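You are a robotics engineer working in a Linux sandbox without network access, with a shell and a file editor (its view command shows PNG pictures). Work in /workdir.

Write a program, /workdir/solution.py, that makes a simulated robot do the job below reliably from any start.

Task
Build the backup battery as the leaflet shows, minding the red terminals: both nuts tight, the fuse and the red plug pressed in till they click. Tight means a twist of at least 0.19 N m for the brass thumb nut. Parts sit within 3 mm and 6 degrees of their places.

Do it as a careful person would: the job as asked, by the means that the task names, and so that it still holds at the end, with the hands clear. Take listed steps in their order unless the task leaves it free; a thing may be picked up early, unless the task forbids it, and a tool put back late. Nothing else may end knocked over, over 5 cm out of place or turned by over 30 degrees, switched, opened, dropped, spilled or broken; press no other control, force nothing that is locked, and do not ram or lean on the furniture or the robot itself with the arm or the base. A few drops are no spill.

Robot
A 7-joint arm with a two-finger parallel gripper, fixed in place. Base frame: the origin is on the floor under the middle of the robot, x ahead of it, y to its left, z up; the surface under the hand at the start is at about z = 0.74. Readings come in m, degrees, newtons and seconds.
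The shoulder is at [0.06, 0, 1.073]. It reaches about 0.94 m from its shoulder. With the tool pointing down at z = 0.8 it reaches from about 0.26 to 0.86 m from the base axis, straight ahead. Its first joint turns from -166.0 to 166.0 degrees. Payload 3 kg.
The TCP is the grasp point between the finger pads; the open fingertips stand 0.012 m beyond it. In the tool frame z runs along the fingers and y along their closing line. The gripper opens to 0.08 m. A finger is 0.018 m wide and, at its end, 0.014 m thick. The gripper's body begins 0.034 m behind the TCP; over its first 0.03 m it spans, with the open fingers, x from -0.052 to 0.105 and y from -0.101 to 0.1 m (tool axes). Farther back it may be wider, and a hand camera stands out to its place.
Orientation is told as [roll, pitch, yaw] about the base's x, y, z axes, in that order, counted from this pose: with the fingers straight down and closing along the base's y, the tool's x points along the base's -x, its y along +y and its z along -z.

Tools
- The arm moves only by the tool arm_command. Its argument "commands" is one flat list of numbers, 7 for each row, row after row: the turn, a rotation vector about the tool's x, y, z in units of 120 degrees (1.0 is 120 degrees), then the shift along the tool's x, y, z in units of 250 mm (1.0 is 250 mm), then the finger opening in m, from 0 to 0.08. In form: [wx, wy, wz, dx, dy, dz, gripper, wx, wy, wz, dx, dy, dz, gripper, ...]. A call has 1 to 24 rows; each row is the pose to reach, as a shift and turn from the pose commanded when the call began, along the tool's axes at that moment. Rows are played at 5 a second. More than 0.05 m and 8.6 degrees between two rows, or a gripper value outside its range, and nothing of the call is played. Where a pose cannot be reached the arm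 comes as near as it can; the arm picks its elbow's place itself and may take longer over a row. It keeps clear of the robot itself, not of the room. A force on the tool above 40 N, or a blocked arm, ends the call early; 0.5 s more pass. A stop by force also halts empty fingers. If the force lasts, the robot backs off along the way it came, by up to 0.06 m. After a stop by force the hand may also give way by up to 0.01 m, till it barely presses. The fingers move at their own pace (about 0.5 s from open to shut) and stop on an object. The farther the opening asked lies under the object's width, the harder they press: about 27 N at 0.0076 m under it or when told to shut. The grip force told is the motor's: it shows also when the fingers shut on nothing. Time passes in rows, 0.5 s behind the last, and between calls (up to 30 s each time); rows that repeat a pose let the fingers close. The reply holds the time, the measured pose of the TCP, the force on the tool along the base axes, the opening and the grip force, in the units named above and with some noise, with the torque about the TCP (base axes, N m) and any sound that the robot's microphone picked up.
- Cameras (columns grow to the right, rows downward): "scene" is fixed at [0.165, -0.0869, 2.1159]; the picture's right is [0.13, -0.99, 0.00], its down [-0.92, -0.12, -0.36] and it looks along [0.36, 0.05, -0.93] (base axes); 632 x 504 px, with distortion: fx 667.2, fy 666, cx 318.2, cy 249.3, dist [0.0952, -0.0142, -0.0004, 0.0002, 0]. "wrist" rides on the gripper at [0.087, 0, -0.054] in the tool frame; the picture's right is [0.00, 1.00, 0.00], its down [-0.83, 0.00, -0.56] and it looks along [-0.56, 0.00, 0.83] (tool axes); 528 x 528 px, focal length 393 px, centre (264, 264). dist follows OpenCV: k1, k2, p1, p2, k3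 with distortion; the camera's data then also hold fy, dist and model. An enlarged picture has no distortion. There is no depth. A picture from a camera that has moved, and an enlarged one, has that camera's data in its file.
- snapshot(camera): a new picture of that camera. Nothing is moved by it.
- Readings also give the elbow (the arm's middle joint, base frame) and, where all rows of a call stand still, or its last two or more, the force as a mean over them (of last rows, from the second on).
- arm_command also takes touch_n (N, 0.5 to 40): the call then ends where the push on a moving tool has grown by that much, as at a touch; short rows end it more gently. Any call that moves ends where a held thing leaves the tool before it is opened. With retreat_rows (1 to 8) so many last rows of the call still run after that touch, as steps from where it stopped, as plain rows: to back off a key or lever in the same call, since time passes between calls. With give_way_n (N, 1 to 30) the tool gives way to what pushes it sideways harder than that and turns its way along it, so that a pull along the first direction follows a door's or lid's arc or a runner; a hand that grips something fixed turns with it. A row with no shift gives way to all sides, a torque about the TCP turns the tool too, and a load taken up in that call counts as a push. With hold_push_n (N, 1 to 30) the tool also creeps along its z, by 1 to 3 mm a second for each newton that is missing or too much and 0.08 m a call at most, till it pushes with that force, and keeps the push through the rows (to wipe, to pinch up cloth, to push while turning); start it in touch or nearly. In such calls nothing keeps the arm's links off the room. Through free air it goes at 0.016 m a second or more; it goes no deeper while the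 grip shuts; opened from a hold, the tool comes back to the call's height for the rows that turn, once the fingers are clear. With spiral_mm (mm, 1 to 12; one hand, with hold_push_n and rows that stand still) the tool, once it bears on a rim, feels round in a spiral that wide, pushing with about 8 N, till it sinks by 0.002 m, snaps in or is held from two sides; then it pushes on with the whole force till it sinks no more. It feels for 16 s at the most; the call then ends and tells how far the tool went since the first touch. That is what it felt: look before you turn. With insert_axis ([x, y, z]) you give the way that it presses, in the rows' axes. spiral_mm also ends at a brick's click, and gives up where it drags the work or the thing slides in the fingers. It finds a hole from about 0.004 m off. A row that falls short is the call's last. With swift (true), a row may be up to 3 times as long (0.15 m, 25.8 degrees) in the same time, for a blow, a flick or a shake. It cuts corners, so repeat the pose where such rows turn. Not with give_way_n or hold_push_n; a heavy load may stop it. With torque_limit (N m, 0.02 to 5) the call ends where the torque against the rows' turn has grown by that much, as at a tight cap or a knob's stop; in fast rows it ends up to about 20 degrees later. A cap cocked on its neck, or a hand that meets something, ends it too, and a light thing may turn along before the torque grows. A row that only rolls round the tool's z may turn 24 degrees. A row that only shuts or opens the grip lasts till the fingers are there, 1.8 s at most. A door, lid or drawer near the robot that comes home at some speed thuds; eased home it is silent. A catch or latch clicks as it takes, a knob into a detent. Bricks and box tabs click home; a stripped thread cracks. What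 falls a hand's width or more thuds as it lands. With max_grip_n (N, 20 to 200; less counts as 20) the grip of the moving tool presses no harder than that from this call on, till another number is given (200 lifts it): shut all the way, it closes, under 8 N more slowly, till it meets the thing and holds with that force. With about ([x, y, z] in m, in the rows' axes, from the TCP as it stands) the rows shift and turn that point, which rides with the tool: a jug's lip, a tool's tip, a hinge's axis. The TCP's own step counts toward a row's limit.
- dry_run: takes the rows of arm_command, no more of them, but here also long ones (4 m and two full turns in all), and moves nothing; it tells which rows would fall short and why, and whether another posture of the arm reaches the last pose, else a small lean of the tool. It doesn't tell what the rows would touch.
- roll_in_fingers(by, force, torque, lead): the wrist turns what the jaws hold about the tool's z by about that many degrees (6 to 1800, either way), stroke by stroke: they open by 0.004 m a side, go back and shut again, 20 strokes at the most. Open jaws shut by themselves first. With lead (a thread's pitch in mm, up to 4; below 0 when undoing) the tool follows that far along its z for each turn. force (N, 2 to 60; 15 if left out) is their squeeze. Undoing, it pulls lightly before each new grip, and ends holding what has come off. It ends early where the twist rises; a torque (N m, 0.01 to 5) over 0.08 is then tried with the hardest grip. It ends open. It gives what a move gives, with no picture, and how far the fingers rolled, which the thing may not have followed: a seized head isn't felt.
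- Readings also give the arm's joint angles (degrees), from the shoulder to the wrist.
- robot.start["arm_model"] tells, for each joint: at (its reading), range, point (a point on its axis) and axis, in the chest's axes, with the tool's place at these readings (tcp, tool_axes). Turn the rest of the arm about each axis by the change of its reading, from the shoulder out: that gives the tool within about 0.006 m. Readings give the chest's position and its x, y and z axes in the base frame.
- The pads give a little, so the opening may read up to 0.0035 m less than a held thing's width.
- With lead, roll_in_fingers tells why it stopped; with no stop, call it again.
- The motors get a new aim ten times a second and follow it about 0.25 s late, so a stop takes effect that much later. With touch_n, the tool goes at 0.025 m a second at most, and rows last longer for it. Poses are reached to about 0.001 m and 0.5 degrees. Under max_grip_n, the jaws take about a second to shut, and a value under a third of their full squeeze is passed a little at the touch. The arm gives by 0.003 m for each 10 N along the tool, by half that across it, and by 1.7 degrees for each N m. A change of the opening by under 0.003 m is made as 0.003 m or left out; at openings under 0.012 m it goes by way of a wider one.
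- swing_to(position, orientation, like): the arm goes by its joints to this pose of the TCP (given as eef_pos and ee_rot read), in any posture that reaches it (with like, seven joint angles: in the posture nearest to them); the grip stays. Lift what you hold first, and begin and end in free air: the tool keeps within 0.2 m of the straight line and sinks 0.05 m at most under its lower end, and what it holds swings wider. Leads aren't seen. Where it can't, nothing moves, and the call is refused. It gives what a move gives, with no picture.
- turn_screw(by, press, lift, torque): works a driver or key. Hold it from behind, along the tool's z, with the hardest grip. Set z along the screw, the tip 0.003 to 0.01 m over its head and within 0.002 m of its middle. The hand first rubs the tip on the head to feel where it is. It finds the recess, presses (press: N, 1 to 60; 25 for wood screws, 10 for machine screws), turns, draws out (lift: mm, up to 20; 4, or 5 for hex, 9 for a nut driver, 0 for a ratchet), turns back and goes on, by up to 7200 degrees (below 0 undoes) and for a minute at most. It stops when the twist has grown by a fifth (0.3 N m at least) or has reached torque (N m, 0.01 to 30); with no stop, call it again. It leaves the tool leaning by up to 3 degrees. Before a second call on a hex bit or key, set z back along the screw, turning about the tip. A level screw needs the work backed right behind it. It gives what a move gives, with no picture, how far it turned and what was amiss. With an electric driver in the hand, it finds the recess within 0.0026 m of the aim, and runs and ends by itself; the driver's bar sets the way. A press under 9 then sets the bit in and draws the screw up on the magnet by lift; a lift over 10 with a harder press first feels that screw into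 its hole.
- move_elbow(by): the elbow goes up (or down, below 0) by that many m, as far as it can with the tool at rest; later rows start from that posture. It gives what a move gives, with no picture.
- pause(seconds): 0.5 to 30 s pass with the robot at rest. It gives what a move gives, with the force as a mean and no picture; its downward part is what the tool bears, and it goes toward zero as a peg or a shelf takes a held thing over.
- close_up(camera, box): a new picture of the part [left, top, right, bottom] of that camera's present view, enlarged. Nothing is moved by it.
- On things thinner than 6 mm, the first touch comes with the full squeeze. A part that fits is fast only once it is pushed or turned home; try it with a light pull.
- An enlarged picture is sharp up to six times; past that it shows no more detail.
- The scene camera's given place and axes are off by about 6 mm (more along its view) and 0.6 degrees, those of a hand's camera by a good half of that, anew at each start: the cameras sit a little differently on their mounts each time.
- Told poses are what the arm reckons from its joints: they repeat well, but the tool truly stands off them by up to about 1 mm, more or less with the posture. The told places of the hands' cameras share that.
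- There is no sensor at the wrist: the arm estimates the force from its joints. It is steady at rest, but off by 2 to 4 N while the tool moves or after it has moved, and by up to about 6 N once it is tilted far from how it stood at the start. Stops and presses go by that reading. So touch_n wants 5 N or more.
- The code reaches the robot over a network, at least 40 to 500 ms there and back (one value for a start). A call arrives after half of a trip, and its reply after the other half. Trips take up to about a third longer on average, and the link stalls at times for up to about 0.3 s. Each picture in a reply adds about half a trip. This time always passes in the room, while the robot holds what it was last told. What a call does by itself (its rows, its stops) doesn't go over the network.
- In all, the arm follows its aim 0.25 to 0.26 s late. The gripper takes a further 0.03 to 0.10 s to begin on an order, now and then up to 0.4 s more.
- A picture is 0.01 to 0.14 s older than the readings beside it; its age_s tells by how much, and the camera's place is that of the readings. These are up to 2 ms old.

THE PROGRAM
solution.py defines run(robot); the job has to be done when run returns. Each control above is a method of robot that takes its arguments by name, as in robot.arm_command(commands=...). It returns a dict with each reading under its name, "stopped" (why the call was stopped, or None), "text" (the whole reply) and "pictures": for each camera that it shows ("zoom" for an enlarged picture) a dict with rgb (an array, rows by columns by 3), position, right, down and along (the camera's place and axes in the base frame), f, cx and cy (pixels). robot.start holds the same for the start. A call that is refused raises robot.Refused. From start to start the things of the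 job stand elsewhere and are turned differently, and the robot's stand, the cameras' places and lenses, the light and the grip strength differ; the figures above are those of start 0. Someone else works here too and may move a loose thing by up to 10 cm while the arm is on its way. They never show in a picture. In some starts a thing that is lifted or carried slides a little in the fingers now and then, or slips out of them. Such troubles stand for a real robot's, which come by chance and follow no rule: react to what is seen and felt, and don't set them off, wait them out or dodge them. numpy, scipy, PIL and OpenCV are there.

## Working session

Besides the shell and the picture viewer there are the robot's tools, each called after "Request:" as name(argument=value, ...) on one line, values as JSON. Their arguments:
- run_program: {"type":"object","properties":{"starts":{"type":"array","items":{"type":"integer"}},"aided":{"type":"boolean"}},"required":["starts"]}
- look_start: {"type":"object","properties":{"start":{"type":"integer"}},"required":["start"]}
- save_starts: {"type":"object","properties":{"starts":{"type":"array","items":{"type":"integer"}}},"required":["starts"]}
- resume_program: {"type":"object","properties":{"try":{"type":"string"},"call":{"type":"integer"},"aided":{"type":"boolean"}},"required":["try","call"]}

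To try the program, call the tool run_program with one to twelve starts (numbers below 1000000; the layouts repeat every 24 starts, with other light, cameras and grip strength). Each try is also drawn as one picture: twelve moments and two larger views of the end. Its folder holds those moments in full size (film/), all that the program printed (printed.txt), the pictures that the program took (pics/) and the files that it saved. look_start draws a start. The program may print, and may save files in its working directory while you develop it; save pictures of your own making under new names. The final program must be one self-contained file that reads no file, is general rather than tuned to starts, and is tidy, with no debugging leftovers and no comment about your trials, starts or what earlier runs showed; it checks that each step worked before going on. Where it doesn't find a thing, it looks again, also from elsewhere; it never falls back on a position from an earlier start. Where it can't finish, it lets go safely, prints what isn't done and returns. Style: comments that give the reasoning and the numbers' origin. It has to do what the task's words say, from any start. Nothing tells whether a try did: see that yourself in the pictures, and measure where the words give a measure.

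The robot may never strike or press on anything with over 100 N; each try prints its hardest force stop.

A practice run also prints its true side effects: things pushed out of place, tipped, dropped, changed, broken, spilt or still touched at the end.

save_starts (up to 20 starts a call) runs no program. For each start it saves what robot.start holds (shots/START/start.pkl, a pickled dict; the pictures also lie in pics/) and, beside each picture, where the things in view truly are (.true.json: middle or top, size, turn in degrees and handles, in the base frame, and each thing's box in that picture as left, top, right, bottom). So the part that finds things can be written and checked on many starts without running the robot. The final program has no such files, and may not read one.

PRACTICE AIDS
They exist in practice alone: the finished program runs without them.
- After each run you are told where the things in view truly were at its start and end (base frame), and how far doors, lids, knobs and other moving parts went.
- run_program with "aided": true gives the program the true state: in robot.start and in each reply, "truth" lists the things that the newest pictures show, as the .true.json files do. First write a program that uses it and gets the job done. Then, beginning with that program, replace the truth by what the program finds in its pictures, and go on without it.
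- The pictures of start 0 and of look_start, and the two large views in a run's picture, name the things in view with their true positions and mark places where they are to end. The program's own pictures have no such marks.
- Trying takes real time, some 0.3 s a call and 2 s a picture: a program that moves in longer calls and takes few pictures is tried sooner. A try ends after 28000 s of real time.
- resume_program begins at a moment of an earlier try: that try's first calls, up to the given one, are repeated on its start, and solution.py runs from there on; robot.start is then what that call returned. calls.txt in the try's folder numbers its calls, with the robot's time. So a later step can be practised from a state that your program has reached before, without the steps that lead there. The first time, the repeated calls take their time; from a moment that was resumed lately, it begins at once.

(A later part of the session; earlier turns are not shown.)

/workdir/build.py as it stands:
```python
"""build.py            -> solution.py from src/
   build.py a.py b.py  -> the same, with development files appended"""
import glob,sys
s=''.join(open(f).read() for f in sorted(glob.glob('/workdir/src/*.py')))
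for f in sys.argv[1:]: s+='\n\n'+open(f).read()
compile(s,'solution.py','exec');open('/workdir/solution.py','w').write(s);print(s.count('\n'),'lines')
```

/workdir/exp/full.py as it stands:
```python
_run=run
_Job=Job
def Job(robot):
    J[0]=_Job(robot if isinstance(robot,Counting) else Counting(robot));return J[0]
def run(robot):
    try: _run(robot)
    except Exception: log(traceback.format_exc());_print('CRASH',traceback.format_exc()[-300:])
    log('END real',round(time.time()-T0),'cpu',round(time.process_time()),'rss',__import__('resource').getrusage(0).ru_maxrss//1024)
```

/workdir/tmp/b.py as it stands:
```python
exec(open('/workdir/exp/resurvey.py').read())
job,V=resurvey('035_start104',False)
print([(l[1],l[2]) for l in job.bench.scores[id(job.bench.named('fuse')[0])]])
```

Request:
run_program(starts=[21,22,23,147,130,60])

```text
start 21: the program ran to its end; ended at 1337 s after 1003 calls; force stops 0; side effects: none; picture: runs/039_start21/film.png
truly, at the start (base frame, m): battery frame middle [0.6, 0.496, 0.821], turned -46.0 degrees; blue battery cell middle [0.475, 0.422, 0.79], turned 161.0 degrees; blue battery cell middle [0.394, 0.443, 0.79], turned 27.0 degrees; blue battery cell middle [0.363, 0.716, 0.79], turned -160.0 degrees; blue battery cell middle [0.307, 0.649, 0.79], turned 52.0 degrees; green cell divider middle [0.463, 0.685, 0.796], turned -62.0 degrees; orange cell link middle [0.852, 0.316, 0.763], turned -98.0 degrees; green cell divider middle [0.483, 0.647, 0.796], turned -62.0 degrees; orange cell link middle [0.771, 0.358, 0.759], turned -123.0 degrees; green cell divider middle [0.5, 0.614, 0.796], turned -62.0 degrees; orange cell link middle [0.63, 0.252, 0.753], turned -115.0 degrees; black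 battery lid middle [0.822, 0.488, 0.781], turned 152.0 degrees; brass thumb nut middle [0.609, 0.324, 0.748], turned -118.0 degrees; brass thumb nut middle [0.788, 0.16, 0.748], turned -89.0 degrees; yellow fuse middle [0.565, 0.362, 0.744], turned -175.0 degrees; red isolator plug middle [0.629, 0.177, 0.749], turned -140.0 degrees
truly, at the end (base frame, m): battery frame middle [0.599, 0.495, 0.821], turned -46.0 degrees; blue battery cell middle [0.631, 0.461, 0.799], turned 134.0 degrees; blue battery cell middle [0.588, 0.506, 0.799], turned 134.0 degrees; blue battery cell middle [0.609, 0.483, 0.799], turned -46.0 degrees; blue battery cell middle [0.567, 0.527, 0.799], turned -46.0 degrees; green cell divider middle [0.62, 0.472, 0.813], turned 134.0 degrees; black battery lid middle [0.599, 0.494, 0.878], turned -46.0 degrees; brass thumb nut middle [0.646, 0.445, 0.893], turned -113.0 degrees; yellow fuse middle [0.574, 0.52, 0.903], turned 134.0 degrees; red isolator plug middle [0.624, 0.468, 0.906], turned -45.0 degrees; link board middle [0.734, 0.355, 0.747], turned -45.0 degrees; divider rack middle [0.482, 0.648, 0.755], turned -62.0 degrees; lid rest middle [0.861, 0.415, 0.756], turned -40.0 degrees; fuse block middle [0.836, 0.284, 0.748], turned -22.0 degrees; backup battery leaflet middle [0.693, 0.843, 0.873], turned -34.0 degrees
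the right front link: the link seems to have been moved
the right front link: the link isn't where it was
the fuse: it doesn't sit right
The battery is built.

start 22: the program ran to its end; ended at 1401 s after 1048 calls; force stops 0; side effects: none; picture: runs/039_start22/film.png
truly, at the start (base frame, m): battery frame middle [0.69, 0.232, 0.821], turned -150.0 degrees; blue battery cell middle [0.71, 0.568, 0.79], turned -78.0 degrees; blue battery cell middle [0.447, 0.168, 0.79], turned -76.0 degrees; blue battery cell middle [0.439, 0.633, 0.79], turned 19.0 degrees; blue battery cell middle [0.537, 0.359, 0.79], turned -86.0 degrees; green cell divider middle [0.715, 0.46, 0.796], turned -77.0 degrees; orange cell link middle [0.493, 0.084, 0.753], turned -27.0 degrees; green cell divider middle [0.725, 0.419, 0.796], turned -77.0 degrees; orange cell link middle [0.44, 0.313, 0.753], turned 99.0 degrees; green cell divider middle [0.734, 0.382, 0.796], turned -77.0 degrees; orange cell link middle [0.536, -0.122, 0.763], turned 19.0 degrees; black battery lid middle [0.362, -0.065, 0.764], turned -87.0 degrees; brass thumb nut middle [0.734, 0.092, 0.748], turned -56.0 degrees; brass thumb nut middle [0.544, 0.13, 0.748], turned 97.0 degrees; yellow fuse middle [0.494, -0.192, 0.744], turned 42.0 degrees; red isolator plug middle [0.715, -0.172, 0.749], turned 56.0 degrees
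truly, at the end (base frame, m): battery frame middle [0.69, 0.233, 0.821], turned -151.0 degrees; black battery lid middle [0.691, 0.232, 0.878], turned -151.0 degrees; brass thumb nut middle [0.631, 0.199, 0.893], turned -139.0 degrees; brass thumb nut middle [0.75, 0.267, 0.893], turned 98.0 degrees; yellow fuse middle [0.723, 0.249, 0.903], turned -150.0 degrees; red isolator plug middle [0.66, 0.214, 0.906], turned -150.0 degrees; link board middle [0.58, 0.04, 0.747], turned -90.0 degrees; divider rack middle [0.725, 0.42, 0.755], turned -77.0 degrees; lid rest middle [0.715, -0.025, 0.756], turned -90.0 degrees; backup battery leaflet middle [0.966, 0.451, 0.873], turned -78.0 degrees; fuse block middle [0.568, -0.104, 0.748], turned -73.0 degrees
the left divider: the divider has shifted in the fingers
the left front link: the link slipped out of the fingers
the right front link: the link slipped out of the fingers
the fuse: the fuse slipped out of the fingers
The battery is built.

start 23: the program ran to its end; ended at 1475 s after 1017 calls; force stops 0; side effects: none; picture: runs/039_start23/film.png
truly, at the start (base frame, m): battery frame middle [0.631, 0.017, 0.821], turned -96.0 degrees; blue battery cell middle [0.739, 0.014, 0.79], turned -129.0 degrees; blue battery cell middle [0.466, 0.152, 0.79], turned -1.0 degrees; blue battery cell middle [0.44, 0.072, 0.79], turned -83.0 degrees; blue battery cell middle [0.382, 0.312, 0.79], turned -124.0 degrees; green cell divider middle [0.609, 0.266, 0.796], turned -95.0 degrees; orange cell link middle [0.472, -0.142, 0.753], turned -12.0 degrees; green cell divider middle [0.606, 0.223, 0.796], turned -95.0 degrees; orange cell link middle [0.483, 0.012, 0.753], turned -37.0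 degrees; green cell divider middle [0.603, 0.186, 0.796], turned -95.0 degrees; orange cell link middle [0.624, -0.38, 0.753], turned 128.0 degrees; black battery lid middle [0.794, -0.249, 0.777], turned -114.0 degrees; brass thumb nut middle [0.454, -0.166, 0.748], turned 83.0 degrees; brass thumb nut middle [0.444, -0.32, 0.748], turned -177.0 degrees; yellow fuse middle [0.764, -0.049, 0.744], turned 0.0 degrees; red isolator plug middle [0.507, -0.32, 0.749], turned -101.0 degrees
truly, at the end (base frame, m): battery frame middle [0.632, 0.017, 0.821], turned -97.0 degrees; blue battery cell middle [0.627, -0.029, 0.799], turned 83.0 degrees; blue battery cell middle [0.638, 0.063, 0.799], turned -97.0 degrees; blue battery cell middle [0.634, 0.033, 0.799], turned 83.0 degrees; blue battery cell middle [0.63, 0.002, 0.799], turned -97.0 degrees; black battery lid middle [0.633, 0.016, 0.878], turned -97.0 degrees; brass thumb nut middle [0.623, -0.051, 0.893], turned 27.0 degrees; brass thumb nut middle [0.64, 0.086, 0.893], turned -122.0 degrees; yellow fuse middle [0.638, 0.052, 0.904], turned -95.0 degrees; red isolator plug middle [0.628, -0.02, 0.906], turned -96.0 degrees; link board middle [0.58, -0.16, 0.747], turned -90.0 degrees; lid rest middle [0.715, -0.225, 0.756], turned -90.0 degrees; divider rack middle [0.606, 0.225, 0.755], turned -95.0 degrees; fuse block middle [0.615, -0.27, 0.748], turned -90.0 degrees; backup battery leaflet middle [0.955, 0.104, 0.873], turned -90.0 degrees
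cell 4: the cell slipped out of the fingers
the right front link: the link slipped out of the fingers
the right front link: the fingers met something on the way to the link
the fuse: the fuse isn't where it was
The battery is built.

start 147: the program ran to its end; ended at 1663 s after 1018 calls; force stops 0; side effects: none; picture: runs/039_start147/film.png
truly, at the start (base frame, m): battery frame middle [0.548, 0.4, 0.821], turned -40.0 degrees; blue battery cell middle [0.688, 0.493, 0.79], turned -111.0 degrees; blue battery cell middle [0.266, 0.459, 0.79], turned 124.0 degrees; blue battery cell middle [0.409, 0.352, 0.79], turned 14.0 degrees; blue battery cell middle [0.359, 0.431, 0.79], turned 44.0 degrees; green cell divider middle [0.381, 0.598, 0.796], turned -40.0 degrees; orange cell link middle [0.485, 0.321, 0.753], turned 22.0 degrees; green cell divider middle [0.414, 0.571, 0.796], turned -40.0 degrees; orange cell link middle [0.614, 0.564, 0.753], turned -25.0 degrees; green cell divider middle [0.442, 0.547, 0.796], turned -40.0 degrees; orange cell link middle [0.513, 0.176, 0.753], turned 110.0 degrees; black battery lid middle [0.807, 0.28, 0.78], turned 125.0 degrees; brass thumb nut middle [0.703, 0.131, 0.748], turned 165.0 degrees; brass thumb nut middle [0.736, 0.543, 0.748], turned 147.0 degrees; yellow fuse middle [0.632, 0.448, 0.744], turned 63.0 degrees; red isolator plug middle [0.44, 0.181, 0.749], turned 129.0 degrees
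truly, at the end (base frame, m): battery frame middle [0.518, 0.376, 0.821], turned -43.0 degrees; black battery lid middle [0.518, 0.375, 0.878], turned -43.0 degrees; brass thumb nut middle [0.568, 0.329, 0.893], turned 91.0 degrees; yellow fuse middle [0.492, 0.399, 0.904], turned -41.0 degrees; red isolator plug middle [0.544, 0.351, 0.906], turned -43.0 degrees; link board middle [0.629, 0.262, 0.747], turned -45.0 degrees; lid rest middle [0.77, 0.312, 0.756], turned -45.0 degrees; fuse block middle [0.732, 0.209, 0.748], turned -45.0 degrees; divider rack middle [0.413, 0.572, 0.755], turned -40.0 degrees
The battery is built.

start 130: the program ran to its end; ended at 1465 s after 1077 calls; force stops 0; side effects: none; picture: runs/039_start130/film.png
truly, at the start (base frame, m): battery frame middle [0.552, 0.481, 0.821], turned -45.0 degrees; blue battery cell middle [0.517, 0.728, 0.79], turned -77.0 degrees; blue battery cell middle [0.352, 0.789, 0.79], turned 174.0 degrees; blue battery cell middle [0.44, 0.347, 0.79], turned -138.0 degrees; blue battery cell middle [0.252, 0.551, 0.79], turned 146.0 degrees; green cell divider middle [0.33, 0.659, 0.796], turned -35.0 degrees; orange cell link middle [0.448, 0.448, 0.753], turned 167.0 degrees; green cell divider middle [0.365, 0.635, 0.796], turned -35.0 degrees; orange cell link middle [0.67, 0.596, 0.753], turned 174.0 degrees; green cell divider middle [0.395, 0.613, 0.796], turned -35.0 degrees; orange cell link middle [0.672, 0.169, 0.753], turned -145.0 degrees; black battery lid middle [0.779, 0.469, 0.778], turned -69.0 degrees; brass thumb nut middle [0.812, 0.191, 0.748], turned 123.0 degrees; brass thumb nut middle [0.577, 0.247, 0.748], turned 123.0 degrees; yellow fuse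 middle [0.489, 0.274, 0.744], turned -5.0 degrees; red isolator plug middle [0.515, 0.349, 0.749], turned -109.0 degrees
truly, at the end (base frame, m): battery frame middle [0.55, 0.479, 0.821], turned -46.0 degrees; blue battery cell middle [0.582, 0.447, 0.799], turned 134.0 degrees; blue battery cell middle [0.561, 0.468, 0.799], turned -46.0 degrees; black battery lid middle [0.55, 0.479, 0.878], turned -46.0 degrees; brass thumb nut middle [0.598, 0.43, 0.893], turned -110.0 degrees; yellow fuse middle [0.526, 0.505, 0.903], turned 134.0 degrees; red isolator plug middle [0.575, 0.453, 0.906], turned -45.0 degrees; link board middle [0.629, 0.332, 0.747], turned -45.0 degrees; lid rest middle [0.783, 0.388, 0.756], turned -45.0 degrees; fuse block middle [0.732, 0.279, 0.748], turned -45.0 degrees
cell 4: a nut lies 0.000 m from where it was
the left divider: the divider has shifted in the fingers
the left divider: a fuse lies 0.001 m from where it was
the right nut: the nut lies otherwise than it seemed
The battery is built.

start 60: the program ran to its end; ended at 1299 s after 953 calls; force stops 0; side effects: none; picture: runs/039_start60/film.png
truly, at the start (base frame, m): battery frame middle [0.535, 0.589, 0.821], turned 39.0 degrees; blue battery cell middle [0.481, 0.399, 0.79], turned -64.0 degrees; blue battery cell middle [0.345, 0.545, 0.79], turned 70.0 degrees; blue battery cell middle [0.288, 0.8, 0.79], turned -87.0 degrees; blue battery cell middle [0.182, 0.703, 0.79], turned -31.0 degrees; green cell divider middle [0.259, 0.675, 0.796], turned -33.0 degrees; orange cell link middle [0.805, 0.313, 0.753], turned 84.0 degrees; green cell divider middle [0.295, 0.652, 0.796], turned -33.0 degrees; orange cell link middle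 [0.33, 0.432, 0.753], turned -32.0 degrees; green cell divider middle [0.326, 0.631, 0.796], turned -33.0 degrees; orange cell link middle [0.729, 0.233, 0.753], turned 98.0 degrees; black battery lid middle [0.741, 0.559, 0.764], turned -63.0 degrees; brass thumb nut middle [0.527, 0.153, 0.748], turned 105.0 degrees; brass thumb nut middle [0.455, 0.29, 0.748], turned 53.0 degrees; yellow fuse middle [0.565, 0.485, 0.744], turned 43.0 degrees; red isolator plug middle [0.643, 0.217, 0.749], turned -97.0 degrees
truly, at the end (base frame, m): battery frame middle [0.507, 0.565, 0.821], turned 38.0 degrees; black battery lid middle [0.507, 0.566, 0.878], turned 38.0 degrees; brass thumb nut middle [0.453, 0.522, 0.893], turned -111.0 degrees; brass thumb nut middle [0.561, 0.608, 0.893], turned -135.0 degrees; yellow fuse middle [0.479, 0.544, 0.903], turned -141.0 degrees; red isolator plug middle [0.535, 0.588, 0.906], turned -142.0 degrees; backup battery leaflet middle [0.608, 0.892, 0.873], turned -56.0 degrees; link board middle [0.594, 0.368, 0.747], turned -45.0 degrees; divider rack middle [0.294, 0.652, 0.755], turned -33.0 degrees; lid rest middle [0.735, 0.417, 0.756], turned -45.0 degrees; fuse block middle [0.694, 0.316, 0.748], turned -45.0 degrees
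cell 4: a fuse lies 0.000 m from where it was
the right nut: a fuse lies 0.000 m from where it was
The battery is built.
```

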